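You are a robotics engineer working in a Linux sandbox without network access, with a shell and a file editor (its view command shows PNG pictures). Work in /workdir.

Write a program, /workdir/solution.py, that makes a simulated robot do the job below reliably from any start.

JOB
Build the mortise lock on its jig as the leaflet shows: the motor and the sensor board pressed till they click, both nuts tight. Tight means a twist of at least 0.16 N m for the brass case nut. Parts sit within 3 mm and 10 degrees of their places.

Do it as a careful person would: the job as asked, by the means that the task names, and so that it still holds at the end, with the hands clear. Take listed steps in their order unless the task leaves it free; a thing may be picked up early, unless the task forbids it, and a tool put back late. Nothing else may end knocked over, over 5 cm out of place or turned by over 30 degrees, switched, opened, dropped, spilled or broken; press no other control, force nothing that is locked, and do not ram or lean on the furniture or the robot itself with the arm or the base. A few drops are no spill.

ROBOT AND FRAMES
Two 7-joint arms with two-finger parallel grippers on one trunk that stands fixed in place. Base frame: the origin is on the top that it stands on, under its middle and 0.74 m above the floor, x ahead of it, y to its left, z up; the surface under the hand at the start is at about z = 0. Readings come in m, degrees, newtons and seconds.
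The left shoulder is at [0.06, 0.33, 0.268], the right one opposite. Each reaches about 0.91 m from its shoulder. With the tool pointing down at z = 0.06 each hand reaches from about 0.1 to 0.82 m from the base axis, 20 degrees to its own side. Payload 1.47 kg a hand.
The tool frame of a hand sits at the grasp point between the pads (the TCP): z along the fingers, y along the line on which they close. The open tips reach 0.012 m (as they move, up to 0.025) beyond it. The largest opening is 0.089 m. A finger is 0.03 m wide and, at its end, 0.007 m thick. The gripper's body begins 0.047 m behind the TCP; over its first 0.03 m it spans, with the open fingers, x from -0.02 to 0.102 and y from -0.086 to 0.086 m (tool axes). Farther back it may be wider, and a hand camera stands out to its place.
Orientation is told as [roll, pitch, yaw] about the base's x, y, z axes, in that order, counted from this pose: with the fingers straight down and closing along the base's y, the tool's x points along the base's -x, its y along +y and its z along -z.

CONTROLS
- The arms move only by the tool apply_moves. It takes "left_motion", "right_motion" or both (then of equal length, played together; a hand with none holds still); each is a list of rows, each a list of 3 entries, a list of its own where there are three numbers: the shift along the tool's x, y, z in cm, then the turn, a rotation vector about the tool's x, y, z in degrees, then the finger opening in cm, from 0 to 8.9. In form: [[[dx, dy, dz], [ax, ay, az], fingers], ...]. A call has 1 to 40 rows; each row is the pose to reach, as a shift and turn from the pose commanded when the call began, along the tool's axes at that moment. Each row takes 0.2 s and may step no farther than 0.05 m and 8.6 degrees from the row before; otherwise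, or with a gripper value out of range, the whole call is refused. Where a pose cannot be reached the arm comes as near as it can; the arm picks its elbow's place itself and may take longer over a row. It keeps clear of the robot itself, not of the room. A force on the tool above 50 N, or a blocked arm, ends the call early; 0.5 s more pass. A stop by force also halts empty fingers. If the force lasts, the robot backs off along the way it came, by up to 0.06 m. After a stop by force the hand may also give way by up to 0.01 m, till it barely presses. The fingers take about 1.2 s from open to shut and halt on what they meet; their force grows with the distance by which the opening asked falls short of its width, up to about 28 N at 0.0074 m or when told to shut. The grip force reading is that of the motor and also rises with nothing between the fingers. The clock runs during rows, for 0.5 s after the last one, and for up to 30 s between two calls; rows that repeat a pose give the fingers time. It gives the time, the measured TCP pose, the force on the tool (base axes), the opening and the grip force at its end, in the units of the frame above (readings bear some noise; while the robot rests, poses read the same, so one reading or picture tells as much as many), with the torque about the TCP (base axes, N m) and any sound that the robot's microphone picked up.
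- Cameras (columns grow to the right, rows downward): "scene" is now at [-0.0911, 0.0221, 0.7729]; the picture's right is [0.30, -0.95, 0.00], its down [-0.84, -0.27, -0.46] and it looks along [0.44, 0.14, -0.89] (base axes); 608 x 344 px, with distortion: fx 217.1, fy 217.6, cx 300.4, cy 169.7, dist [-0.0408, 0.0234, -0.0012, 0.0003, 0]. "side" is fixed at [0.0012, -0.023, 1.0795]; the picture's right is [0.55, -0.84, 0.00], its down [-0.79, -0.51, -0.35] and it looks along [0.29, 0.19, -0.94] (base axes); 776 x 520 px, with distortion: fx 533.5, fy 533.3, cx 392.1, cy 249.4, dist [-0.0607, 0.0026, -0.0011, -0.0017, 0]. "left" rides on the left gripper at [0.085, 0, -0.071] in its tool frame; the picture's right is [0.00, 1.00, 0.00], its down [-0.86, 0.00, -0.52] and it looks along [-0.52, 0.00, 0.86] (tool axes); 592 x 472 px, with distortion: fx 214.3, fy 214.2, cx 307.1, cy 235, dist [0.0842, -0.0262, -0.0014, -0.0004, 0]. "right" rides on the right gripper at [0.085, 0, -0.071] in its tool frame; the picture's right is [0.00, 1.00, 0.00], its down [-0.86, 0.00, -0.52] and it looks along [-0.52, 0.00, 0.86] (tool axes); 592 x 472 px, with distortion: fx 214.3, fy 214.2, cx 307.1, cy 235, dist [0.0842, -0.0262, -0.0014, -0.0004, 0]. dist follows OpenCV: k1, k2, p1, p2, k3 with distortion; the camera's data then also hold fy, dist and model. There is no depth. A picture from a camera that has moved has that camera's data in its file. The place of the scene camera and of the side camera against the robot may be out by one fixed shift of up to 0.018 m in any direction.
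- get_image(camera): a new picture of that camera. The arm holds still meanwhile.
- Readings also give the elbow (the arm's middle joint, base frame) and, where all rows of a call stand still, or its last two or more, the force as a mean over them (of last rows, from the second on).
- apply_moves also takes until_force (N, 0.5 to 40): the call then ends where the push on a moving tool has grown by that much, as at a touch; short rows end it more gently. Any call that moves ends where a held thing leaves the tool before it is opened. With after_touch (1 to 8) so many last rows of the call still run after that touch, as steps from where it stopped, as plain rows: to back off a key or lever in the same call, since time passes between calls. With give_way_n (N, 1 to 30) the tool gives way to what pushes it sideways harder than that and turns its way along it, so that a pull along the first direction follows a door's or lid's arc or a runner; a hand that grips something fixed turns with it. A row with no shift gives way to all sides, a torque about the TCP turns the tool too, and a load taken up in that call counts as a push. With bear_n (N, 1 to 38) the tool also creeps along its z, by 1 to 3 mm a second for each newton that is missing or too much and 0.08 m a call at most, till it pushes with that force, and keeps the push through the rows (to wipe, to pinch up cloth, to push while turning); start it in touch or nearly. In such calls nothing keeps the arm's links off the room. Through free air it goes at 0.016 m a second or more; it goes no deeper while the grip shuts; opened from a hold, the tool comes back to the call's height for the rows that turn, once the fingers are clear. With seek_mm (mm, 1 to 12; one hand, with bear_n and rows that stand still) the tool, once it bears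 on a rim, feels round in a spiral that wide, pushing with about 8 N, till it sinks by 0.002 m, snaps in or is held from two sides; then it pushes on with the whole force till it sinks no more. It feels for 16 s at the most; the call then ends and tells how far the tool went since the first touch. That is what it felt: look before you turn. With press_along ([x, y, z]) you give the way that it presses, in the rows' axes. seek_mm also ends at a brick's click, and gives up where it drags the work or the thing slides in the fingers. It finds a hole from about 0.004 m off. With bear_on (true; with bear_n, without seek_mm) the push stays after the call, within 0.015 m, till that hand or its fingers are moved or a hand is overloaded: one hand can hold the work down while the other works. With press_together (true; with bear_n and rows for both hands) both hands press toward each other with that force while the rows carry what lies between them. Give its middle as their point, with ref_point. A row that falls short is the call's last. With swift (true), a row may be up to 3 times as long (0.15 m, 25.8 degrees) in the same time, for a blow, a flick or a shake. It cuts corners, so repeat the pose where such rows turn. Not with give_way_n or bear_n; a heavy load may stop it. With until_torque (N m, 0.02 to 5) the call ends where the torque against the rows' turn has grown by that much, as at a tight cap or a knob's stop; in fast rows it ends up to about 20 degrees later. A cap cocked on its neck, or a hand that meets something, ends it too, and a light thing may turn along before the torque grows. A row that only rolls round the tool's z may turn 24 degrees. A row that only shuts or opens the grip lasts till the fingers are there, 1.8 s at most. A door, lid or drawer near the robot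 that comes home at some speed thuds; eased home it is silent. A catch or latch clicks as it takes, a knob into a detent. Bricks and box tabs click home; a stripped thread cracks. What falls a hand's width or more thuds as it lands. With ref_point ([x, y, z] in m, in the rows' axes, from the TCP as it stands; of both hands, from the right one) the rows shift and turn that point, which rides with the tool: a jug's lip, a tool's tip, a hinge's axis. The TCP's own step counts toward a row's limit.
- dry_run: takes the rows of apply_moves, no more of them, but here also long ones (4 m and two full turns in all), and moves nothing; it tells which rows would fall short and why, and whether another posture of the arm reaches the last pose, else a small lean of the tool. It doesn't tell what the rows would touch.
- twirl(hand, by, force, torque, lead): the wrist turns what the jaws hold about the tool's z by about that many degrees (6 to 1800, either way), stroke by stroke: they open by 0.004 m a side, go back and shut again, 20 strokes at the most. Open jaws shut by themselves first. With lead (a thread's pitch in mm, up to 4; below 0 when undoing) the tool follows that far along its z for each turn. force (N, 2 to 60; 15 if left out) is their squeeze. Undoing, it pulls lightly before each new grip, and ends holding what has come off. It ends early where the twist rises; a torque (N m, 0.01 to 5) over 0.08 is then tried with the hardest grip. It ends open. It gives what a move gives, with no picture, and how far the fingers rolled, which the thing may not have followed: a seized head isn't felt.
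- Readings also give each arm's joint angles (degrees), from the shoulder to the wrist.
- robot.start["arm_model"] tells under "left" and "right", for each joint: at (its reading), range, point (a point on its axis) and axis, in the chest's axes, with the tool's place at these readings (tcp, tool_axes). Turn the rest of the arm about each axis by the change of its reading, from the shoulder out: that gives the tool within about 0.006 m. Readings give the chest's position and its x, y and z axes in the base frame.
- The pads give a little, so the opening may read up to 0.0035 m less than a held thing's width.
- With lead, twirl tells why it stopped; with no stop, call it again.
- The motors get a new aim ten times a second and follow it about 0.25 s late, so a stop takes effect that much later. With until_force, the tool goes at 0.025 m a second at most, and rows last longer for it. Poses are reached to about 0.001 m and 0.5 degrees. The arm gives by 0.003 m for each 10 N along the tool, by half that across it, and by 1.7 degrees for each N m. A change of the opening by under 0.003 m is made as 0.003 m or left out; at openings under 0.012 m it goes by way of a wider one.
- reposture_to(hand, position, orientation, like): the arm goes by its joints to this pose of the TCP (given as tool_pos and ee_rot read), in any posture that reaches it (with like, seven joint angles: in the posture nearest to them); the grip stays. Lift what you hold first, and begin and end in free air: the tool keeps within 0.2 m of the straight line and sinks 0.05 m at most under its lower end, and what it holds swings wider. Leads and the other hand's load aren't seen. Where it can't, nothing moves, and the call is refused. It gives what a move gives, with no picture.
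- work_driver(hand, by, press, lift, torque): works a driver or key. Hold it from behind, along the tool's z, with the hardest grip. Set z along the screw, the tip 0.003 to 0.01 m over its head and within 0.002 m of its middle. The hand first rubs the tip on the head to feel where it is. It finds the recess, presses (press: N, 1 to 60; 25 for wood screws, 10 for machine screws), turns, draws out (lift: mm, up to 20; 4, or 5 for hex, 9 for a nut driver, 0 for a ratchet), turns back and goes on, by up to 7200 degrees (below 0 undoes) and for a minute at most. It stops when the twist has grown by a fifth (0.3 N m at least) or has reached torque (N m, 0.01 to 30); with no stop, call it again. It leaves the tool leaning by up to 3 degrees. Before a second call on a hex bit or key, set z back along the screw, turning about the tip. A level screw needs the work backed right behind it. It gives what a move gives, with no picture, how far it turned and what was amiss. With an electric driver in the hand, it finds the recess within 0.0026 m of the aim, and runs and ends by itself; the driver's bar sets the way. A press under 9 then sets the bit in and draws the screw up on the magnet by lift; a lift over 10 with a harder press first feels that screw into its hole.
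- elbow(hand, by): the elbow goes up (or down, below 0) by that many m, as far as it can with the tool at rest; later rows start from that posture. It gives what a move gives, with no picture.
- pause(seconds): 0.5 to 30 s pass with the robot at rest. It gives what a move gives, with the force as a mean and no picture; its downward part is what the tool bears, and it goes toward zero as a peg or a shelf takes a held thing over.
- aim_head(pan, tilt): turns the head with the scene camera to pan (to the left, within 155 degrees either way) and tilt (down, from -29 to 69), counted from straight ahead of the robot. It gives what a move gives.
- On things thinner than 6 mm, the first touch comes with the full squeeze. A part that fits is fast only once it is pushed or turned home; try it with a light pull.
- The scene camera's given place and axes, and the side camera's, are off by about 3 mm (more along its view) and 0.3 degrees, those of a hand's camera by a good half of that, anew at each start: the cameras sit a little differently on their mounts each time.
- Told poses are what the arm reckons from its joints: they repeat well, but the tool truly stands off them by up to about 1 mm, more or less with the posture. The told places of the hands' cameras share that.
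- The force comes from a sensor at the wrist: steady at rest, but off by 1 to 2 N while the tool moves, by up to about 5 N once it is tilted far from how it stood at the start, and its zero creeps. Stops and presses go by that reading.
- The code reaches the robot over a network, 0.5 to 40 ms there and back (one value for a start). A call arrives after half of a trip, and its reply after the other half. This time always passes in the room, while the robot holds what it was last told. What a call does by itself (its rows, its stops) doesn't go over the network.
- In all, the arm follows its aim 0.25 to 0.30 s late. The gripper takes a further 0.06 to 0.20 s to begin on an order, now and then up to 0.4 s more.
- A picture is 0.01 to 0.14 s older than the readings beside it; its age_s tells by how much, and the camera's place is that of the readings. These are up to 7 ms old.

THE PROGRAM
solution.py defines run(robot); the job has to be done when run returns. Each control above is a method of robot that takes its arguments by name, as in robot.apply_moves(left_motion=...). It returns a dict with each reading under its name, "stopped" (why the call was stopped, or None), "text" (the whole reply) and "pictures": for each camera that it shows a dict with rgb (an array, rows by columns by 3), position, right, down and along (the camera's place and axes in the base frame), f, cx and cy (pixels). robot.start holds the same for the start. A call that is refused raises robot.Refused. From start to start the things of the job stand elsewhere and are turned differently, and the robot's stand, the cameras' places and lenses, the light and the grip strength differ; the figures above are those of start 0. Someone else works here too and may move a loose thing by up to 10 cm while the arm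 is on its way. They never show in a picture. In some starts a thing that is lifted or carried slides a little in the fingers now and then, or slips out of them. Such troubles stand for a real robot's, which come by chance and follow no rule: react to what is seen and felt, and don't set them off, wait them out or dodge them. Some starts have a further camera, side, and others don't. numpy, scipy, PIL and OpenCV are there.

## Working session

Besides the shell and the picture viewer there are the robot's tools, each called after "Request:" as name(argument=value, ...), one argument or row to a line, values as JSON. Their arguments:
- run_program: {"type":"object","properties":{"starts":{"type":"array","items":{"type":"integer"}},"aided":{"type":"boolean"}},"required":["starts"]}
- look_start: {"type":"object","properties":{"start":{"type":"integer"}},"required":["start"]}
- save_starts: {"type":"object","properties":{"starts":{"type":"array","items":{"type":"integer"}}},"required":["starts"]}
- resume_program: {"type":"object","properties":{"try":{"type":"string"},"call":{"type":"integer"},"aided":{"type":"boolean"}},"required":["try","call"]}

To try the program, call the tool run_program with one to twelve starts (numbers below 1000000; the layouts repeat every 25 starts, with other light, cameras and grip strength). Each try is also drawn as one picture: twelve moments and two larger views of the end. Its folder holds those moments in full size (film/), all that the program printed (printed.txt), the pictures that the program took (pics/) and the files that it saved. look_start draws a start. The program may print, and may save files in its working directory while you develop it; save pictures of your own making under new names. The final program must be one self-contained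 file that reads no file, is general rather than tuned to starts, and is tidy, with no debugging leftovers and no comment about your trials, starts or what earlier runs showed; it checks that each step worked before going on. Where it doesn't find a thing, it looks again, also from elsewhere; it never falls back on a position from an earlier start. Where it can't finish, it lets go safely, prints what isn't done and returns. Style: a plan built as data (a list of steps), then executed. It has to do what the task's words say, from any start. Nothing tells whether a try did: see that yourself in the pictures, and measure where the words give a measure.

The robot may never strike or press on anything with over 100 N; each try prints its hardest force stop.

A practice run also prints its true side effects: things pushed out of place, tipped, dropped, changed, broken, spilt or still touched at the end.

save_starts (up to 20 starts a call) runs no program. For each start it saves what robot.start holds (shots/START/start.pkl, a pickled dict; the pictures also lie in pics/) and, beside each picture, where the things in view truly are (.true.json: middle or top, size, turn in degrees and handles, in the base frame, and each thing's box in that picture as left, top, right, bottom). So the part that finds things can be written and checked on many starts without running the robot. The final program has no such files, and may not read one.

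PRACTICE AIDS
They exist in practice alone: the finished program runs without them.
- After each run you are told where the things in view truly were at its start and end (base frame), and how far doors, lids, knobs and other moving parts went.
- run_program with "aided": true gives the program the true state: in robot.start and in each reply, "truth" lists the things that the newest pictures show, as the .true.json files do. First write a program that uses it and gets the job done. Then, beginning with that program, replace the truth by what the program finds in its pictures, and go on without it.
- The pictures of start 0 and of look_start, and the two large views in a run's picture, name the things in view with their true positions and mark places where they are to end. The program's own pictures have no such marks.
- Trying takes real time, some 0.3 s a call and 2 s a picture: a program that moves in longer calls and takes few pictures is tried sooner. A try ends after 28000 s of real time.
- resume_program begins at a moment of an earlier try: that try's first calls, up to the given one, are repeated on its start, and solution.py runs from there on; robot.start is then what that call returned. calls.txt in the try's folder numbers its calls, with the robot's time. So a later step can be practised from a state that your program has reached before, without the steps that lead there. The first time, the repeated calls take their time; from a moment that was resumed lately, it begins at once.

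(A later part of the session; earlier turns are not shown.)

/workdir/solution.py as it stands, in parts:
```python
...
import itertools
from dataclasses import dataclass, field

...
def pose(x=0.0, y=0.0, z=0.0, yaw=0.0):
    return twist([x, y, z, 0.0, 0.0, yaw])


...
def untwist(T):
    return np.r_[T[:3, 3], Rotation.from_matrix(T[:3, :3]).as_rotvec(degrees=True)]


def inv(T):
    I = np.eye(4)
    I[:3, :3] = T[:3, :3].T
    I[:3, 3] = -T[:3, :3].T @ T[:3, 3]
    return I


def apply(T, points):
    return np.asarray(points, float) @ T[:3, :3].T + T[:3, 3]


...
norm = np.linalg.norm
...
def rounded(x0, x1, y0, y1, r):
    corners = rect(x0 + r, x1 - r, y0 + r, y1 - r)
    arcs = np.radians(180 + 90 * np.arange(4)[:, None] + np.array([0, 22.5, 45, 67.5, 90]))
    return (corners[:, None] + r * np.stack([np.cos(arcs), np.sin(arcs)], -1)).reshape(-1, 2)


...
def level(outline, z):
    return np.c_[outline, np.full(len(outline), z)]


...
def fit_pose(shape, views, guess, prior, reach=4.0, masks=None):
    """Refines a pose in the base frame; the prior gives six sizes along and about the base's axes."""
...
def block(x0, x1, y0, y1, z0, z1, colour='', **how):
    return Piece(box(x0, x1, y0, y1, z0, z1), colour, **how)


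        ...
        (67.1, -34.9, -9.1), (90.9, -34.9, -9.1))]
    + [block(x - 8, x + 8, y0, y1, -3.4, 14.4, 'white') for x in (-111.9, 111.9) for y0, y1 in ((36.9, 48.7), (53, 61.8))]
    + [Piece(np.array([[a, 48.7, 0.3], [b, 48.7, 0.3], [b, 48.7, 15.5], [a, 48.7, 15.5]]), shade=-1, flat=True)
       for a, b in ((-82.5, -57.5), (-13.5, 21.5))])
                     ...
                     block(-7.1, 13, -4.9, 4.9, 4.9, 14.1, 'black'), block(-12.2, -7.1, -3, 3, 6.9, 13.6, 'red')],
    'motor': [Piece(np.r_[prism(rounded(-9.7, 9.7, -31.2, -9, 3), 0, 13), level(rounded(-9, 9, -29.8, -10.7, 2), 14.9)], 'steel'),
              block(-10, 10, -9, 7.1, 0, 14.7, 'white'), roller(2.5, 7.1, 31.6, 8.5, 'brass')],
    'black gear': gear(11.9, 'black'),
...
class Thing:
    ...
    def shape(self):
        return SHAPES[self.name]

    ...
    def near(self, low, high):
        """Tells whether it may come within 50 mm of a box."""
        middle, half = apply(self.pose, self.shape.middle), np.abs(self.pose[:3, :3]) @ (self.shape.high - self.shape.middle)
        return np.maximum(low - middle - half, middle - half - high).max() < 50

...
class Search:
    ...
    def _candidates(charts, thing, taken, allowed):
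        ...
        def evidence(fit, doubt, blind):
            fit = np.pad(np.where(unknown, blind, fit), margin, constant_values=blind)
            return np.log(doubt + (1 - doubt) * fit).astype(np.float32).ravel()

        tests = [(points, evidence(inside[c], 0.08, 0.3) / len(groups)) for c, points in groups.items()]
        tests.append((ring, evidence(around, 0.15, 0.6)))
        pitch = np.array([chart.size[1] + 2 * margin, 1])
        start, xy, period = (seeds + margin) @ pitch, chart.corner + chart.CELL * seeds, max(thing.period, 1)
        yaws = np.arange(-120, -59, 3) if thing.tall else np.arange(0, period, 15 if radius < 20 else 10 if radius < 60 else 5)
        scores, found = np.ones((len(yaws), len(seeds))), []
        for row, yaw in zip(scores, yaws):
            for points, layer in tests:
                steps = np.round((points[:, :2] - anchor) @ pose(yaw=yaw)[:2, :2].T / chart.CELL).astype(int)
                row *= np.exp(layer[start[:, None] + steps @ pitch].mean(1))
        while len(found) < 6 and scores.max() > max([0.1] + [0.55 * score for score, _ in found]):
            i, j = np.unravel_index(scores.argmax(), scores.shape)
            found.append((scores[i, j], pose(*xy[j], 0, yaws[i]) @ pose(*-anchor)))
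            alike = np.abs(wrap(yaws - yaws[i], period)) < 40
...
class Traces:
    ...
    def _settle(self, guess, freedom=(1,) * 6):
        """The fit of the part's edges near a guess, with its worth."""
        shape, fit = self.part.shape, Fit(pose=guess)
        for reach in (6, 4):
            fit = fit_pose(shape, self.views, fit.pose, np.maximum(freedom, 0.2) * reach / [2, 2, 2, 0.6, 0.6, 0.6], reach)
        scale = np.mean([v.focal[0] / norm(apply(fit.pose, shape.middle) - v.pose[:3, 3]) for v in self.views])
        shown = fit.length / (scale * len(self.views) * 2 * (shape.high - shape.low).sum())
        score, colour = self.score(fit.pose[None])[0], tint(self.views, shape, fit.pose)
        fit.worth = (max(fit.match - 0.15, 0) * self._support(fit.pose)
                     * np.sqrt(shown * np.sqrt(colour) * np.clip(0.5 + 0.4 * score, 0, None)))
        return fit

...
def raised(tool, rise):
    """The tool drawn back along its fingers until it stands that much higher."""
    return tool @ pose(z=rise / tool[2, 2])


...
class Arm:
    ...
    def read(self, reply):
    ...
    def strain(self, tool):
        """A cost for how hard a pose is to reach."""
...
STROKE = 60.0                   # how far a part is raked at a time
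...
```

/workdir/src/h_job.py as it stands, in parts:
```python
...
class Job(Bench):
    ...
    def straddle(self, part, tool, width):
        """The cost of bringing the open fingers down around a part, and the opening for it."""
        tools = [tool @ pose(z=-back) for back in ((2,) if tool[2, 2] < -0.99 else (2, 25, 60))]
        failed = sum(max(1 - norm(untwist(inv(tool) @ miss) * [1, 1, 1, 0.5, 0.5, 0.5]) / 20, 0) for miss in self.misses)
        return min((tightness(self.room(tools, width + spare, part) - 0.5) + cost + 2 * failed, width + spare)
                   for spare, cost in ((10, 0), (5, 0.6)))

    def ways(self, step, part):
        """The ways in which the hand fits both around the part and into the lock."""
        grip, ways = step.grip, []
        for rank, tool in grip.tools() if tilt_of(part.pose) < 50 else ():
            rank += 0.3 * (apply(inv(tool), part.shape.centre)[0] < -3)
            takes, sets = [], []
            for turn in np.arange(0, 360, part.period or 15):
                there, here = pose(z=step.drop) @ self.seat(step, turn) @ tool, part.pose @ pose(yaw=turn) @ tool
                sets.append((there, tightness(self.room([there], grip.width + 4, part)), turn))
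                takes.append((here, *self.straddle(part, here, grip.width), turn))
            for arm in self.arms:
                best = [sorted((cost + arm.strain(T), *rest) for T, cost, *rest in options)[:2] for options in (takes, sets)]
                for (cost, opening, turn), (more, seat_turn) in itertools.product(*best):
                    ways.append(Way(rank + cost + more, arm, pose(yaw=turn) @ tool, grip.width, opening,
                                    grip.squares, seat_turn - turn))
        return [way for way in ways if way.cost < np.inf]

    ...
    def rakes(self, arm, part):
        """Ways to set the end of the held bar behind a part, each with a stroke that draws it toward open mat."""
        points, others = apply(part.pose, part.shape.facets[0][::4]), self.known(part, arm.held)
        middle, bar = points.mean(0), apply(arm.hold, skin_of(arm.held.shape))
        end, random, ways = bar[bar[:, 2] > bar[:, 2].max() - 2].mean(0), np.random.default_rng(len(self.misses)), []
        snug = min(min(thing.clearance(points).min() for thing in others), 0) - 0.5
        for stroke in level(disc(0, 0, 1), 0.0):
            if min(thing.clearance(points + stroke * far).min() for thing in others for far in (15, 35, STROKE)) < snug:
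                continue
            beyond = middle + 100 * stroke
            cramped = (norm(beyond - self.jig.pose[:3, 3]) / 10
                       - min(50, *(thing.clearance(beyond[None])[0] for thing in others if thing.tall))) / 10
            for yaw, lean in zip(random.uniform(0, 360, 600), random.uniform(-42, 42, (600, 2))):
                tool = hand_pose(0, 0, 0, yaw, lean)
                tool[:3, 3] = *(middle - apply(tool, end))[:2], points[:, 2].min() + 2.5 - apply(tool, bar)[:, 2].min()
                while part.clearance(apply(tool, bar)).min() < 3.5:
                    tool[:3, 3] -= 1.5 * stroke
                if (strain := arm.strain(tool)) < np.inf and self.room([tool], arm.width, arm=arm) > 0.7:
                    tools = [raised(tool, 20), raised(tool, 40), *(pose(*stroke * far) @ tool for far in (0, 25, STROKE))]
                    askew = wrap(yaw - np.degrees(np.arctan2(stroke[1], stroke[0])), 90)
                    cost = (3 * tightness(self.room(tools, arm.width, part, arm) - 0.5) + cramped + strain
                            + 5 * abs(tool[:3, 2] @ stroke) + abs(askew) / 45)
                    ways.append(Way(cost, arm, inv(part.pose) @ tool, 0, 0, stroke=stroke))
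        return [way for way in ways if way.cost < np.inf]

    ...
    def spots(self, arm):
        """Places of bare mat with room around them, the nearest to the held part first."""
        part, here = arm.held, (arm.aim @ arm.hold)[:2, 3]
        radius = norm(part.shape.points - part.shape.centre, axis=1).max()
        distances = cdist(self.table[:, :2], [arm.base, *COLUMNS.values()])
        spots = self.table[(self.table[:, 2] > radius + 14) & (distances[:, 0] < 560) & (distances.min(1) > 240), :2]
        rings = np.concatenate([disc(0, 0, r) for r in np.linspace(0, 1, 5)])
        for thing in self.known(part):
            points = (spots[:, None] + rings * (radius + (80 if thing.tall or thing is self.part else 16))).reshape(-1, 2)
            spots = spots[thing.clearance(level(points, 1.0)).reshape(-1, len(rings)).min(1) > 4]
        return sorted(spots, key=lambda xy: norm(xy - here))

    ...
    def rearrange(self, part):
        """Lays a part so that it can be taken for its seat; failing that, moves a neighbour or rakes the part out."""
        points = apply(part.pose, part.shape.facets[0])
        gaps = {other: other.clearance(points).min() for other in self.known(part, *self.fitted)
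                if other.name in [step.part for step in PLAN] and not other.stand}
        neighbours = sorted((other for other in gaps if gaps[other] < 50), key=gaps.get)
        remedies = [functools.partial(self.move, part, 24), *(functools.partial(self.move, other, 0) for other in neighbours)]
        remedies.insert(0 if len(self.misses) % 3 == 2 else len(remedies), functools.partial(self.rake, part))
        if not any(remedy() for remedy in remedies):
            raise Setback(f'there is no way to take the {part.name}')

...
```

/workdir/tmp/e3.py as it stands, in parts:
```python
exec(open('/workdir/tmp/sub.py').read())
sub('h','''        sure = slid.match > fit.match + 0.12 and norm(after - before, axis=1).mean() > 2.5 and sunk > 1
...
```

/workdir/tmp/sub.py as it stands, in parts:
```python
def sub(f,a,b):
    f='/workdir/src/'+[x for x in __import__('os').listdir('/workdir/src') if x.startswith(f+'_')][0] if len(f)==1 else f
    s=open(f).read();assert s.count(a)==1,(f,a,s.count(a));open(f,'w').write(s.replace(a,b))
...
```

```bash
cd /workdir; cat > tmp/e4.py <<'E'
exec(open('/workdir/tmp/sub.py').read())
sub('a','import dataclass, field','import dataclass')
sub('c','''    + [block(x - 8, x + 8, y0, y1, -3.4, 14.4, 'white') for x in (-111.9, 111.9) for y0, y1 in ((36.9, 48.7), (53, 61.8))]''','''    + [block(x - 8, x + 8, y0, y1, -3.4, 14.4, 'white')
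       for x in (-111.9, 111.9) for y0, y1 in ((36.9, 48.7), (53, 61.8))]''')
sub('c','''0, 13), level(rounded(-9, 9, -29.8''','''0, 13),
                          level(rounded(-9, 9, -29.8''')
sub('d','''        middle, half = apply(self.pose, self.shape.middle), np.abs(self.pose[:3, :3]) @ (self.shape.high - self.shape.middle)
''','''        middle = apply(self.pose, self.shape.middle)
        half = np.abs(self.pose[:3, :3]) @ (self.shape.high - self.shape.middle)
''')
sub('d','''        yaws = np.arange(-120, -59, 3) if thing.tall else np.arange(0, period, 15 if radius < 20 else 10 if radius < 60 else 5)
''','''        spacing = 15 if radius < 20 else 10 if radius < 60 else 5
        yaws = np.arange(-120, -59, 3) if thing.tall else np.arange(0, period, spacing)
''')
sub('d','''            fit = fit_pose(shape, self.views, fit.pose, np.maximum(freedom, 0.2) * reach / [2, 2, 2, 0.6, 0.6, 0.6], reach)
''','''            prior = np.maximum(freedom, 0.2) * reach / [2, 2, 2, 0.6, 0.6, 0.6]
            fit = fit_pose(shape, self.views, fit.pose, prior, reach)
''')
sub('h','''        failed = sum(max(1 - norm(untwist(inv(tool) @ miss) * [1, 1, 1, 0.5, 0.5, 0.5]) / 20, 0) for miss in self.misses)
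''','''        offsets = (untwist(inv(tool) @ miss) * [1, 1, 1, 0.5, 0.5, 0.5] for miss in self.misses)
        failed = sum(max(1 - norm(offset) / 20, 0) for offset in offsets)
''')
sub('h','''                best = [sorted((cost + arm.strain(T), *rest) for T, cost, *rest in options)[:2] for options in (takes, sets)]
''','''                best = [sorted((cost + arm.strain(T), *rest) for T, cost, *rest in options)[:2]
                        for options in (takes, sets)]
''')
sub('h','''                    tools = [raised(tool, 20), raised(tool, 40), *(pose(*stroke * far) @ tool for far in (0, 25, STROKE))]
''','''                    tools = [raised(tool, 20), raised(tool, 40)]
                    tools += [pose(*stroke * far) @ tool for far in (0, 25, STROKE)]
''')
sub('h','''            points = (spots[:, None] + rings * (radius + (80 if thing.tall or thing is self.part else 16))).reshape(-1, 2)
''','''            margin = 80 if thing.tall or thing is self.part else 16
            points = (spots[:, None] + rings * (radius + margin)).reshape(-1, 2)
''')
sub('h','''        remedies = [functools.partial(self.move, part, 24), *(functools.partial(self.move, other, 0) for other in neighbours)]
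''','''        remedies = [functools.partial(self.move, thing, 24 * (thing is part)) for thing in (part, *neighbours)]
''')
E
sed -n 284p src/h_job.py; python tmp/e4.py;  awk 'length>120{print FILENAME":"FNR": "length}' src/*.py; python build.py final; cat > tmp/lint.py <<'E'
import ast,symtable,re
src=open('/workdir/solution.py').read();tree=ast.parse(src)
names=re.findall(r'\w+',src);from collections import Counter;C=Counter(names)
for n in ast.walk(tree):
    if isinstance(n,(ast.FunctionDef,ast.ClassDef)) and C[n.name]<2: print('unused def',n.name)
    if isinstance(n,ast.FunctionDef):
        st={x.id for x in ast.walk(n) if isinstance(x,ast.Name) and isinstance(x.ctx,ast.Store)}|{a.arg for a in n.args.args}
        ld={x.id for x in ast.walk(n) if isinstance(x,ast.Name) and isinstance(x.ctx,ast.Load)}
        u=st-ld-{'_','self'}
        if u: print(n.name,u)
for n in tree.body:
    if isinstance(n,ast.Assign):
        for x in ast.walk(n.targets[0]):
            if isinstance(x,ast.Name) and C[x.id]<2: print('unused global',x.id)
attrs=Counter(x.attr for x in ast.walk(tree) if isinstance(x,ast.Attribute) and isinstance(x.ctx,ast.Load))
print({x.attr for x in ast.walk(tree) if isinstance(x,ast.Attribute) and isinstance(x.ctx,ast.Store) and not attrs[x.attr]})
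E
python tmp/lint.py
```

```text
                trace('lowered', arm, step, bool(arm.reply['stopped']), untwist(inv(self.jig.pose) @ arm.tool @ arm.hold))
src/h_job.py:288: 122
2045 lines
_candidates {'row'}
build {'attempt'}
{'t'}
```

```bash
cd /workdir && ls && python tmp/lint.py; wc -l solution.py; ls runs | tail -5
```

```text
base.py
bs.sh
build.py
cal0.py
camlib.py
colstat.py
crops.py
det0.py
det1.py
det2.py
dev.py
exp
fit2.py
fit3.py
fitjig.py
fitjig2.py
fitparts.py
lay.py
lay2.py
leaf.py
mont.py
pics
py.sh
reach1.py
reach2.py
runs
rv.py
shots
slides.py
sm.sh
solution.py
src
start0
surv.py
tmp
tr.sh
view.py
_candidates {'row'}
build {'attempt'}
{'t'}
2045 solution.py
034_start53
034_start54
034_start56
034_start57
034_start60
```

```bash
cd /workdir && sed -n 1,700p solution.py
```

```text
"""Builds the motor mortise lock on its jig.

PLAN lists the leaflet's steps: each part with its seat, its grips and how it is finished. The hand cameras survey the
table and are calibrated on the jig; things are found by their colours and measured by laying models on their edges.
For each step a hand looks closely, grips the part, feels it down into its seat, presses or screws it home where the
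step says so, and checks the result. A part that has moved or slipped is searched for, and one that lies awkwardly is
laid out anew.
"""
import contextlib
import functools
import itertools
from dataclasses import dataclass

import cv2
import numpy as np
from scipy import ndimage
from scipy.spatial import ConvexHull, KDTree
from scipy.spatial.distance import cdist
from scipy.spatial.transform import Rotation


# ---------------------------------------------------------------- poses (mm, degrees)

def pose(x=0.0, y=0.0, z=0.0, yaw=0.0):
    return twist([x, y, z, 0.0, 0.0, yaw])


def twist(v):
    """The pose with shift v[:3] and rotation vector v[3:]."""
    T = np.eye(4)
    T[:3, :3] = cv2.Rodrigues(np.radians(np.array(v[3:6], float)))[0]
    T[:3, 3] = v[:3]
    return T


def about(point, v):
    """A twist whose rotation turns about a point."""
    return pose(*point) @ twist(v) @ pose(*-point)


def untwist(T):
    return np.r_[T[:3, 3], Rotation.from_matrix(T[:3, :3]).as_rotvec(degrees=True)]


def inv(T):
    I = np.eye(4)
    I[:3, :3] = T[:3, :3].T
    I[:3, 3] = -T[:3, :3].T @ T[:3, 3]
    return I


def apply(T, points):
    return np.asarray(points, float) @ T[:3, :3].T + T[:3, 3]


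def wrap(angle, period=360.0):
    return (angle + period / 2) % period - period / 2


def yaw_of(T):
    return np.degrees(np.arctan2(T[1, 0], T[0, 0]))


def tilt_of(T):
    return np.degrees(np.arccos(np.clip(T[2, 2], -1, 1)))


def upright(T):
    return pose(*T[:3, 3], yaw_of(T))


norm = np.linalg.norm


# ---------------------------------------------------------------- shapes

def rect(x0, x1, y0, y1):
    return np.array([[x0, y0], [x1, y0], [x1, y1], [x0, y1]], float)


def rounded(x0, x1, y0, y1, r):
    corners = rect(x0 + r, x1 - r, y0 + r, y1 - r)
    arcs = np.radians(180 + 90 * np.arange(4)[:, None] + np.array([0, 22.5, 45, 67.5, 90]))
    return (corners[:, None] + r * np.stack([np.cos(arcs), np.sin(arcs)], -1)).reshape(-1, 2)


def disc(x, y, r, n=24):
    a = np.arange(n) * 2 * np.pi / n
    return np.array([x, y]) + r * (1 + np.pi ** 2 / (3 * n * n)) * np.c_[np.cos(a), np.sin(a)]


def level(outline, z):
    return np.c_[outline, np.full(len(outline), z)]


def prism(outline, z0, z1):
    return np.r_[level(outline, z0), level(outline, z1)]


def box(x0, x1, y0, y1, z0, z1):
    return prism(rect(x0, x1, y0, y1), z0, z1)


def slab(outline, half):
    """A solid with an outline in x and z, and a thickness in y."""
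    return np.array([[x, y, z] for y in (-half, half) for x, z in outline], float)


def surface(corners, step):
    """Points all over the faces of a convex solid, each followed by its normal."""
    hull, rows = ConvexHull(corners), []
    for (a, b, c), plane in zip(corners[hull.simplices], hull.equations):
        count = int(max(norm(b - a), norm(c - b), norm(a - c)) / step) + 1
        i, j = np.tril_indices(count + 1)
        points = a + (np.outer(i, b - a) + np.outer(j, c - b)) / count
        rows.append(np.c_[points, np.tile(plane[:3], (len(points), 1))])
    return np.concatenate(rows)


def thinned(rows, step):
    """The first of the rows in each cell of a grid."""
    return rows[np.unique(np.round(rows[:, :3] / step), axis=0, return_index=True)[1]]


@dataclass
class Piece:
    """A convex solid, or a flat marking or hole (points in order, anticlockwise from above)."""
    points: np.ndarray
    colour: str = ''
    edges: str = 'all'          # which edges show: all, outline, top or none
    shade: int = 0              # -1 darker than what surrounds it, +1 lighter, 0 either
    flat: bool = False


class Shape:
    """A rigid thing made of pieces, with the edges that a camera can see on it."""

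    def __init__(self, pieces):
        self.pieces = pieces
        self.points = np.concatenate([p.points for p in pieces])
        self.low, self.high = self.points.min(0), self.points.max(0)
        self.middle = (self.low + self.high) / 2
        self.solids = [p for p in pieces if not p.flat]
        self.planes, rows, first = [], [], 0
        for piece in pieces:
            for i, j, n1, n2 in self._rim(piece) if piece.flat else self._hull(piece):
                top = min(piece.points[[i, j], 2]) > piece.points[:, 2].max() - 1e-6
                if piece.edges == 'none' or (piece.edges == 'top' and not top):
                    continue
                crease = piece.flat or (piece.edges != 'outline' and n1 @ n2 < 0.88)
                rows.append((first + i, first + j, n1, n2, crease, piece.shade, piece.points.mean(0)))
            first += len(piece.points)
        self.i, self.j, self.n1, self.n2, self.crease, self.shade, self.inside = map(np.array, zip(*rows))

    @staticmethod
    def _rim(piece):
        n = len(piece.points)
        up = np.cross(piece.points, np.roll(piece.points, -1, 0)).sum(0)
        return [(i, (i + 1) % n, up / norm(up), up / norm(up)) for i in range(n)]

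    def _hull(self, piece):
        hull = ConvexHull(piece.points)
        self.planes.append(np.unique(hull.equations.round(5), axis=0))
        normals, edges = hull.equations[:, :3], []
        for f, (corners, beside) in enumerate(zip(hull.simplices, hull.neighbors)):
            for k, g in enumerate(beside):
                if g > f and normals[f] @ normals[g] < 0.9999:
                    edges.append((*np.delete(corners, k), normals[f], normals[g]))
        return edges

    def centre(self):
        volumes = [ConvexHull(p.points).volume for p in self.solids]
        return np.average([p.points.mean(0) for p in self.solids], 0, volumes)

    def facets(self):
        """Points all over the solids' faces, with their normals and colours."""
        step = 1 + (self.high - self.low).max() / 100
        rows = thinned(np.concatenate([level(surface(p.points, step), i) for i, p in enumerate(self.solids)]), step)
        return rows[:, :3], rows[:, 3:6], np.array([p.colour for p in self.solids])[rows[:, 6].astype(int)]

    def rests(self):
        """The poses in which it lies steadily on the table, with its centre over the origin; upright first."""
        points = np.concatenate([p.points for p in self.solids])
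        planes = np.unique(ConvexHull(points).equations.round(5), axis=0)
        rests = [pose(*-self.centre[:2])]
        for plane in planes[planes[:, 2] > -0.999]:
            rest = np.eye(4)
            rest[:3, :3] = Rotation.align_vectors([[0, 0, -1]], [plane[:3]])[0].as_matrix()
            rest[:3, 3] = *-apply(rest, self.centre)[:2], -plane[3]
            lying = apply(rest, points)
            if ConvexHull(lying[lying[:, 2] < 0.05, :2]).equations[:, 2].max() < -0.5:
                rests.append(rest)
        return np.array(rests)

    def behind(self, placement, things):
        """This shape with other things as cover, which hide its edges and show none."""
        return Shape(self.pieces + [Piece(apply(inv(placement) @ T, piece.points), edges='none')
                                    for shape, T in things for piece in shape.solids])

    def hides(self, eye, points):
        """Which points lie behind one of the solids, seen from the eye."""
        rays = points - eye
        reach = 1 - 0.15 / norm(rays, axis=1)
        hidden = np.zeros(len(points), bool)
        for planes in self.planes:
            rate = rays @ planes[:, :3].T
            rate[np.abs(rate) < 1e-9] = 1e-9
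            at = -(planes[:, :3] @ eye + planes[:, 3] + 0.08) / rate
            enter = np.where(rate < 0, at, 0).max(1)
            hidden |= enter < np.minimum(np.where(rate > 0, at, 1).min(1), reach)
        return hidden

    def clearance(self, points, up):
        """About how far points lie outside the solids; upright ones are taken to reach down to the table."""
        gaps = np.full(len(points), np.inf)
        near = np.maximum(self.low - points, points - self.high).max(1) < 50
        if near.any():
            walls = [planes[planes[:, :3] @ up > (-0.1 if up[2] > 0.99 else -2)] for planes in self.planes]
            gaps[near] = np.min([(w[:, :3] @ points[near].T + w[:, 3:]).max(0) for w in walls], 0)
        return gaps


# ---------------------------------------------------------------- pictures and edge fitting

class View:
    """A picture with its lens, the camera's pose and a mask of the pixels worth using."""

    def __init__(self, picture):
        self.rgb = np.asarray(picture['rgb'])[:, :, :3].astype(np.float32)
        self.height, self.width = self.rgb.shape[:2]
        self.focal = np.array([picture['f'], picture.get('fy', picture['f'])], float)
        self.centre = np.array([picture['cx'], picture['cy']], float)
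        self.dist = np.array(picture.get('dist', np.zeros(5)), float)
        u, _, vt = np.linalg.svd(np.array([picture[k] for k in ('right', 'down', 'along')], float).T)
        self.told = np.eye(4)
        self.told[:3, :3] = u @ vt
        self.told[:3, 3] = 1000 * np.asarray(picture['position'], float)
        self.pose = self.told
        self.free = np.ones((self.height, self.width), np.uint8)
        self.colours = {}

    def project(self, points):
        """Pixels of points in the camera's frame; the lens is taken as linear far outside the picture."""
        xy = points[..., :2] / np.maximum(points[..., 2:], 5.0)
        x, y = xy[..., 0], xy[..., 1]
        k1, k2, p1, p2, k3 = self.dist
        r2 = np.minimum(x * x + y * y, 3.0)
        radial = 1 + r2 * (k1 + r2 * (k2 + r2 * k3))
        a, b = np.clip(x, -2, 2), np.clip(y, -2, 2)
        bent = np.stack([x * radial + 2 * p1 * a * b + p2 * (r2 + 2 * a * a),
                         y * radial + p1 * (r2 + 2 * b * b) + 2 * p2 * a * b], -1)
        return bent * self.focal + self.centre

    def pixels(self, points):
        return self.project(apply(inv(self.pose), points))

    def ground(self):
        """Where each pixel's ray meets the plane of the table."""
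        uv = np.mgrid[1.5:self.width:4, 1.5:self.height:4].T
        lens = np.array([[self.focal[0], 0, self.centre[0]], [0, self.focal[1], self.centre[1]], [0, 0, 1]])
        rays = level(cv2.undistortPoints(uv.reshape(-1, 1, 2), lens, self.dist)[:, 0], 1) @ self.pose[:3, :3].T
        points = self.pose[:2, 3] + self.pose[2, 3] * rays[:, :2] / np.maximum(-rays[:, 2:], 1e-3)
        return cv2.resize(points.reshape(uv.shape), (self.width, self.height))

    def look_up(self, image, uv, border=cv2.BORDER_CONSTANT):
        uv = uv.astype(np.float32)
        how = cv2.INTER_NEAREST if image.dtype == np.uint8 else cv2.INTER_LINEAR
        return cv2.remap(image, uv[..., 0], uv[..., 1], how, borderMode=border)


class Sites:
    """Short stretches of a shape's visible edges, each with the colour steps found across it."""
    STEP = 0.5

    def __init__(self, view, shape, to_camera, reach, free=None, spacing=5.0):
        self.view, self.shape = view, shape
        eye = inv(to_camera)[:3, 3]
        a, b = shape.points[shape.i], shape.points[shape.j]
        front1, front2 = (((eye - a) * n).sum(1) > 0 for n in (shape.n1, shape.n2))
        seen = np.flatnonzero((front1 != front2) | (shape.crease & front1))
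        span = norm(view.project(apply(to_camera, a[seen])) - view.project(apply(to_camera, b[seen])), axis=1)
        count = np.clip(np.round(span / spacing), 1, 150).astype(int)
        edge = np.repeat(seen, count)
        share = np.repeat(1.0 / count, count)
        t = (np.arange(len(edge)) - np.repeat(np.cumsum(count) - count, count) + 0.5) * share
        run = b[edge] - a[edge]
        points = a[edge] + run * t[:, None]
        uv = view.project(apply(to_camera, points))
        along = view.project(apply(to_camera, points + run * share[:, None] / 2)) - uv
        length = 2 * norm(along, axis=1)
        normal = np.c_[along[:, 1], -along[:, 0]] * 2 / np.maximum(length, 1e-6)[:, None]
        inward = view.project(apply(to_camera, points + 0.05 * (shape.inside[edge] - points))) - uv
        normal *= np.where((inward * normal).sum(1) > 0, -1, 1)[:, None]
        keep = (length > 0.3) & (length < 4 * spacing) & (apply(to_camera, points)[:, 2] > 20)
        if len(edge):
            across = uv[:, None] + normal[:, None] * np.array([-2.0, 0.0, 2.0])[:, None]
            keep &= view.look_up(view.free if free is None else free, across).all(1)
            keep[keep] = ~shape.hides(eye, points[keep])
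        self.edge, self.t, self.points = edge[keep], t[keep], points[keep]
        self.uv, self.normal, self.length = uv[keep], normal[keep], length[keep]
        self.offset = self.strength = np.zeros((0, 3))
        if keep.any():
            self._measure(along[keep], reach)

    def _measure(self, along, reach):
        steps = np.arange(-reach - 1.5, reach + 1.6, self.STEP)
        line = self.uv[:, None] + self.normal[:, None] * steps[:, None]
        profile = np.mean([self.view.look_up(self.view.rgb, line + along[:, None] * k, cv2.BORDER_REPLICATE)
                           for k in (-0.72, -0.24, 0.24, 0.72)], 0)
        slope = ndimage.gaussian_filter1d(profile, 1.0, axis=1, order=1, mode='nearest') / self.STEP
        size = norm(slope, axis=2)
        left, middle, right = size[:, :-2], size[:, 1:-1], size[:, 2:]
        shade = self.shape.shade[self.edge][:, None]
        peak = (middle > left) & (middle >= right) & (slope[:, 1:-1].sum(2) * shade <= 0)
        offset = steps[1:-1] + self.STEP * 0.5 * (right - left) / np.maximum(2 * middle - left - right, 1e-6)
        height = np.where(peak & (np.abs(offset) <= reach), middle, 0)
        best = np.argsort(-height, axis=1)[:, :3]
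        height = np.take_along_axis(height, best, 1)
        self.offset = np.where(height > 0, np.take_along_axis(offset, best, 1), 0)
        faint = np.clip(3 + 0.09 * profile.mean((1, 2)), 5, 12)[:, None]
        self.strength = height ** 2 / (height ** 2 + faint ** 2) * np.sqrt(height / (height[:, :1] + 1e-6))

    def shift(self, to_camera):
        """How far each site moves across its edge when the shape stands at this pose."""
        return ((self.view.project(apply(to_camera, self.points)) - self.uv) * self.normal).sum(1)


@dataclass
class Fit:
    x: np.ndarray = None
    match: float = 0.0          # share of the visible edge length that lies on a colour step
    length: float = 0.0         # visible edge length, pixels
    pose: np.ndarray = None
    worth: float = 0.0          # the match, weighed by how well the colours agree


def fit_edges(shape, views, to_cameras, prior, reach=4.0, masks=None, start=None):
    """Finds the x, of about the prior's size, for which to_cameras(x) lays the edges onto the pictures."""
< truncated lines 342-420 >
...lour), *through(hole(0, 0, 2.9, 16))]


# The jig's frame: origin on the middle of the case's floor, y toward the faceplate.
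FLOOR = 15.0
FACEPLATE, FACEPLATE_TOP = 48.8, 23.0
POSTS, POST_TOP = ((-36, 35), (29, -38)), 31.0
SOCKET = (120.5, -17.3)         # where the bar stands on the tray
RING, TUMBLER_PIN, SMALL_PIN, LARGE_PIN = (-36, -1), (4, -21), (62, 14), (46, -11)

JIG = (
    [Piece(prism(rounded(-134.6, 134.6, -68.5, 70.7, 6), -FLOOR, -3.4), 'orange'),
     block(-99.8, 99.8, -48.7, FACEPLATE, -3.4, 0, 'grey', edges='top'),
     block(-119.4, 119.4, FACEPLATE, 51.5, -3.4, FACEPLATE_TOP, 'steel', edges='top'),
     patch(rect(-40.2, 40.2, -66.3, -54.1), -3.2, 'white', 1),
     Piece(np.r_[prism(disc(*RING, 15.5), 0, 3.5), level(disc(*RING, 14.5), 4.7)], 'black', 'outline', -1),
     rail(-79.5, -60.5, -44.5, -41.6, 8.5), rail(34, 58, 29.5, 32.5), rail(70, 88, -42.4, -39.5),
     pin(-54, 6.8, 2.5, 0, 14.4), pin(*TUMBLER_PIN, 3, 0, 19.2)]
    + [pin(x, y, 2.5, 0, 18.3) for x, y in (SMALL_PIN, LARGE_PIN)]
    + [pin(x, y, 2.9, 0, POST_TOP) for x, y in POSTS]
    + [rail(x - 1.46, x + 1.46, y0, y1) for x, y0, y1 in (
        (-84, 30, FACEPLATE), (-56, 30, FACEPLATE), (-78, -41.6, 4.9), (-62, -41.6, 4.9),
        (-15, 28, FACEPLATE), (23, 28, FACEPLATE), (29.1, 33.1, FACEPLATE), (62.9, 33.1, FACEPLATE),
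        (67.1, -34.9, -9.1), (90.9, -34.9, -9.1))]
    + [block(x - 8, x + 8, y0, y1, -3.4, 14.4, 'white')
       for x in (-111.9, 111.9) for y0, y1 in ((36.9, 48.7), (53, 61.8))]
    + [Piece(np.array([[a, 48.7, 0.3], [b, 48.7, 0.3], [b, 48.7, 15.5], [a, 48.7, 15.5]]), shade=-1, flat=True)
       for a, b in ((-82.5, -57.5), (-13.5, 21.5))])

SHAPES = {name: Shape(pieces) for name, pieces in {
    'jig': JIG,
    'spring': [roller(5.4, -12.7, 12.7, 5.5, 'red')],
    'latch bolt': [Piece(np.r_[box(-12, 12, 10.9, 31.1, 0, 2), level(rect(-12, 12, 10.9, 19), 14)], 'brass'),
                   block(-5.9, 5.9, -31.1, 10.9, 0, 9.2, 'brass'), block(-5.9, 5.9, -31.1, -23.9, 9.2, 16.6, 'brass')],
    'dead bolt': [block(-16.9, 16.9, 22.4, 44, 0, 13.4, 'steel'), block(-12.9, 12.9, -44, 22.4, 0, 3.6, 'steel'),
                  pin(0, 2.9, 2.9, 3.6, 17.3),
                  *through(patch(np.r_[disc(0, -25.2, 3.4, 16)[:9], disc(0, -35.8, 3.4, 16)[np.r_[8:16, 0]]], 3.6))],
    'follower': [drum(12.15, 0, 18.8, 'bronze'), block(-39, -11.7, -3.6, 3.6, 11.2, 17.6, 'bronze'),
                 *through(patch(rect(-4.35, 4.35, -4.35, 4.35), 18.8, shade=-1))],
    'brass tumbler': tumbler('brass', 18.7),
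    'blue tumbler': tumbler('blue', 6.6),
    'copper tumbler': tumbler('orange', -5.6),
    'sensor board': [block(-13.5, 13.5, -5, 5, 0, 1.9, 'green', edges='none'),
                     block(-14.9, 14.9, -7, 7, 1.9, 4.9, 'green', edges='outline'),
                     block(-7.1, 13, -4.9, 4.9, 4.9, 14.1, 'black'), block(-12.2, -7.1, -3, 3, 6.9, 13.6, 'red')],
    'motor': [Piece(np.r_[prism(rounded(-9.7, 9.7, -31.2, -9, 3), 0, 13),
                          level(rounded(-9, 9, -29.8, -10.7, 2), 14.9)], 'steel'),
              block(-10, 10, -9, 7.1, 0, 14.7, 'white'), roller(2.5, 7.1, 31.6, 8.5, 'brass')],
    'black gear': gear(11.9, 'black'),
    'white gear': gear(17, 'white'),
    'sleeve': [drum(6.45, 0, 20, 'yellow'), *through(hole(0, 0, 3.5, 20))],
    'cover': [block(-100, 100, -49, 48.3, 0, 18.5, 'grey'),
              Piece(np.r_[prism(rounded(-8.7, 16.8, -20.7, 18.8, 5), 18.5, 26.8),
                          level(rounded(-7.2, 15.3, -19.2, 17.3, 3.5), 28.3)], 'grey'),
              patch(rect(43, 89.2, 1.9, 24.2), 18.5, 'white', 1), hole(*RING, 7.5, 18.5, 0)]
             + [hole(x, y, 3.8, 18.5, 0) for x, y in POSTS],
    'nut': [drum(11.9, 3.5, 18, 'brass'), drum(7.8, 0, 3.5, 'brass'), *through(hole(0, 0, 3, 18))],
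    'bar': [block(-4, 4, -4, 4, 0, 64, 'black')],
    'tray': [Piece(prism(rounded(-135.5, 135.5, -37.7, 37.7, 5), 0, 8), 'white', 'outline')],
    'socket': [block(-9.7, 9.7, -9.7, 9.7, 0, 24, 'white')],
    'pedestal': [block(-7, 7, -21, 21, 0, 16, 'white')],
    'leaflet': [Piece(np.array([[x, y, z] for x in (-210.5, 210.5)
                                for y, z in ((-98, 0), (-100.3, 4), (46, 258), (98, 0))], float), 'print')],
    'large carton': [block(-130, 130, -78, 78, 0, 106, 'card')],
    'small carton': [block(-80, 80, -60, 60, 0, 85, 'card')],
    'column': [drum(63.6, 0, 8, ''), drum(47.7, 8, 200, '')],
    'pole': [drum(52, 0, 700, '')],
}.items()}


# ---------------------------------------------------------------- finding things by colour and outline

# Ranges of log(red / green), log(blue / green) and log brightness, all measured against the mat.
COLOURS = {
    'mat': (-0.2, 0.2, -0.08, 0.08, -1.2, 0.4),
    'black': (0.35, 0.7, 0.1, 0.4, -3.0, -0.65),
    'grey': (0.48, 0.62, 0.24, 0.38, -0.5, 0.4),
    'steel': (0.45, 0.65, 0.15, 0.36, -0.5, 1.2),
    'white': (0.53, 0.66, 0.17, 0.32, 0.42, 1.2),
    'print': (0.45, 1.1, -0.2, 0.36, -1.5, 1.2),
    'brass': (0.6, 0.92, -1.2, -0.1, -0.8, 1.2),
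    'yellow': (0.58, 0.82, -1.0, -0.3, -0.3, 1.2),
    'bronze': (0.8, 1.05, -0.35, -0.08, -1.1, 0.3),
    'orange': (0.95, 1.4, -0.65, -0.12, -0.4, 0.8),
    'card': (0.75, 1.25, -0.8, -0.15, -0.8, 0.9),
    'red': (1.15, 2.6, -0.12, 0.25, -0.9, 0.6),
    'blue': (-0.2, 0.25, 0.65, 1.2, -0.8, 0.6),
    'green': (-1.5, -0.4, -0.55, -0.15, -1.3, 0.1),
}


def colour_image(view, colour):
    """How well each pixel fits a colour, from 0 to 1."""
    if not view.colours:
        rgb = view.rgb + 4
        green = (rgb[..., 0] < 0.74 * rgb[..., 1]) & (rgb[..., 2] < 0.92 * rgb[..., 1]) & (view.free > 0)
        mat = np.median(rgb[green], 0) if green.any() else np.array([65.0, 114.0, 86.0])
        logs = np.log(rgb / mat)
        view.colours['measures'] = np.array([logs[..., 0] - logs[..., 1], logs[..., 2] - logs[..., 1],
                                             np.log((rgb / mat * [0.48, 1, 0.67]).max(2))], np.float16)
    if colour not in view.colours:
        measures, ranges = view.colours['measures'].astype(np.float32), np.reshape(COLOURS[colour], (3, 2))
        miss = sum(((m - np.clip(m, *r)) / soft) ** 2 for m, r, soft in zip(measures, ranges, (0.12, 0.1, 0.25)))
        view.colours[colour] = (255 * np.exp(-miss)).astype(np.uint8)
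    return view.colours[colour] / np.float32(255)


def same_hue(view, area):
    """How well each pixel's hue agrees with the commonest one in an area, from 0 to 1."""
    miss = 0.0
    for ratio in view.colours['measures'][:2]:
        ratio = cv2.GaussianBlur(ratio.astype(np.float32), (0, 0), 1)
        counts, bounds = np.histogram(ratio[area], np.arange(-1.5, 2, 0.005))
        miss += ((ratio - bounds[ndimage.gaussian_filter1d(1.0 * counts, 2).argmax()]) / 0.045) ** 4
    return np.exp(-miss)


def cover_up(view, mask, pieces, placement, grow=0):
    """Clears the pixels of a mask that some pieces cover."""
    for piece in pieces:
        points = apply(inv(view.pose) @ placement, piece.points)
        if (points[:, 2] < 10).any():
            a, b = points[points[:, 2] >= 10, None], points[None, points[:, 2] < 10]
            points = np.r_[a[:, 0], (a + (b - a) * (a[..., 2:] - 10) / (a[..., 2:] - b[..., 2:])).reshape(-1, 3)]
        if len(points):
            outline = cv2.convexHull(np.round(view.project(points)).astype(np.int32))
            cv2.fillConvexPoly(mask, outline, 0)
            if grow:
                cv2.polylines(mask, [outline], True, 0, 2 * grow)


class Chart:
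    """What some pictures show on a level plane, cell by cell."""
    CELL = 2.0

    def __init__(self, views, z):
        eyes = np.array([v.pose[:3, 3] for v in views])
        reach = np.maximum(1.5 * eyes[:, 2:], 200)
        self.z, self.corner = z, (eyes[:, :2] - reach).min(0)
        self.size = np.ceil(((eyes[:, :2] + reach).max(0) - self.corner) / self.CELL).astype(int) + 1
        self.weight, self.sheets, self.layers = np.zeros(self.size, np.float32), [], {}
        for view, eye, r in zip(views, eyes, reach):
            window = tuple(slice(a, b) for a, b in zip(self.cells(eye[:2] - r), self.cells(eye[:2] + r)))
            xy = self.corner + self.CELL * np.moveaxis(np.mgrid[window], 0, -1)
            points = np.dstack([xy, np.full(xy.shape[:2], z)])
            uv = view.pixels(points).astype(np.float32)
            distance = norm(points - eye, axis=2)
            weight = view.look_up(view.free, uv) * ((eye[2] - z) / distance) ** 4 * (250 / distance) ** 2
            self.weight[window] += weight
            self.sheets.append((view, window, uv, weight.astype(np.float32)))

    def cells(self, xy):
        return np.clip(np.round((xy - self.corner) / self.CELL).astype(int), 0, self.size - 1)

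    def table(self):
        """The cells within the outline of the mat."""
        mat = ndimage.binary_opening(self.layer('mat', True) > 0.6, iterations=3)
        inside = np.zeros(self.size, np.uint8)
        if mat.any():
            cv2.fillConvexPoly(inside, cv2.convexHull(np.argwhere(mat)[:, ::-1].astype(np.int32)), 1)
        return inside > 0

    def spots(self):
        """Points all over the mat, each with the radius of bare mat around it."""
        mat = ndimage.binary_closing(self.layer('mat', True) > 0.5, iterations=2)
        radius, table = self.CELL * ndimage.distance_transform_edt(mat)[::10, ::10], self.table[::10, ::10]
        return level(self.corner + 10 * self.CELL * np.argwhere(table), radius[table])

    def taken(self, things):
        """The cells that known things fill."""
        cells = np.zeros(self.size, np.uint8)
        for thing in things:
            for piece in thing.shape.solids:
                points = apply(thing.pose, piece.points)
                if points[:, 2].max() > self.z - 4:
                    outline = np.round((points[:, :2] - self.corner) / self.CELL).astype(np.int32)
                    cv2.fillConvexPoly(cells, cv2.convexHull(outline[:, ::-1].copy()), 1)
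        return cells > 0

    def layer(self, colour, any_view=False):
        """A colour's fit in each cell: the mean of the pictures, or the best of them."""
        if (colour, any_view) not in self.layers:
            layer = np.zeros(self.size, np.float32)
            for view, window, uv, weight in self.sheets:
                seen = view.look_up(colour_image(view, colour), uv)
                if any_view:
                    layer[window] = np.maximum(layer[window], seen * (weight > 0))
                else:
                    layer[window] += seen * weight / (self.weight[window] + 1e-9)
            self.layers[colour, any_view] = layer
        return self.layers[colour, any_view]


@functools.cache
def stencil(shape):
    """Sample points on a shape's top, by colour, and on a ring around it."""
    size = (shape.high - shape.low)[:2]
    step, band = max(1.0, np.sqrt(size.prod()) / 30), 1.5 + size.max() / 80
    axes = [np.arange(a - 3 * band, b + 3 * band, step) for a, b in zip(shape.low[:2], shape.high[:2])]
    grid = level(np.stack(np.meshgrid(*axes), -1).reshape(-1, 2), 0.0)
    outside, colours = np.full(len(grid), np.inf), np.full(len(grid), '', object)
    for piece in sorted((p for p in shape.pieces if p.colour or p.flat), key=lambda p: p.points[:, 2].max()):
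        if np.ptp(piece.points[:, :2], axis=0).min() > 0:
            sides = ConvexHull(piece.points[:, :2]).equations
            gap = (grid[:, :2] @ sides[:, :2].T + sides[:, 2]).max(1)
            outside = np.minimum(outside, gap)
            colours[gap < 0] = np.where(gap[gap < 0] < -0.6 * band, piece.colour, '')
            grid[gap < 0, 2] = piece.points[:, 2].max() - max(np.ptp(piece.points[:, 2]) - 20, 0) / 2
    groups = {c: grid[colours == c] for c in sorted(set(colours) - {'', 'green'})}
    shuffle = np.random.default_rng(0).permutation
    ring = grid[(outside > band) & (outside < 3 * band)]
    return {c: shuffle(g)[:120 // len(groups)] for c, g in groups.items()}, shuffle(ring)[:160]


def colour_match(views, shape, placement):
    """How well a shape's top shows its colours at this pose, from 0 to 1."""
    shares = []
    for colour, points in stencil(shape)[0].items():
        fit, count = 0.0, 0
        for view in views:
            uv = view.pixels(apply(placement, points))[None]
            seen = view.look_up(view.free, uv) > 0
            fit += view.look_up(colour_image(view, colour), uv)[seen].sum()
            count += seen.sum()
        shares.append((fit + 0.5) / (count + 2))
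    return float(np.exp(np.mean(np.log(shares))))


def tint(views, shape, placement):
    """How well the lit and the black faces show their colours, however the shape lies, from 0 to 1."""
    points, normals, colours = shape.facets
    up, shares = (normals @ placement[2, :3] > 0.5) | (colours == 'black'), []
    for colour in set(colours[up]) - {'green'}:
        uvs = [view.pixels(apply(placement, points[up & (colours == colour)]))[None] for view in views]
        shares.append(np.mean([v.look_up(colour_image(v, colour), uv) for v, uv in zip(views, uvs)]) + 0.02)
    return float(np.exp(np.mean(np.log(shares)))) if shares else 0.3


def clearest(views, shape, placement, count):
    """The pictures that show a thing best."""
    points = apply(placement, shape.points)

    def worth(view):
        ray = points.mean(0) - view.pose[:3, 3]
        return view.look_up(view.free, view.pixels(points)[None]).mean() * ray[2] ** 2 / norm(ray) ** 4

    return sorted((v for v in views if worth(v) > 0), key=worth, reverse=True)[:count]


@dataclass(eq=False)
class Thing:
    """Something on the table, and how to search for it."""
    name: str
    period: float = 360.0       # the turn after which it looks the same; 0 if it is round
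    levels: tuple = (10,)       # heights over its foot at which it shows its colours
    foot: float = 0.0           # the height at which it rests
    ground: tuple = ('mat',)    # the colours around it; none for any but its own
    stand: str = ''             # what it stands on or in at first
    tall: bool = False          # furniture: it hides things, and faces the robot
    roll: float = 360.0         # the turn about its y axis after which it looks the same
    pose: np.ndarray = None
    last: np.ndarray = None     # its pose before it was lost

    def lose(self):
        if self.pose is not None:
            self.pose, self.last = None, self.pose

    @property
    def shape(self):
        return SHAPES[self.name]

    @property
    def large(self):
        return (self.shape.high - self.shape.low).max() > 150

    def twins(self):
        """The turns that leave it looking the same."""
        return np.array([pose(yaw=yaw) @ about(self.shape.middle, [0, 0, 0, 0, roll, 0])
                         for yaw in np.arange(0, 360, self.period or 7.5) for roll in np.arange(0, 360, self.roll)])
```

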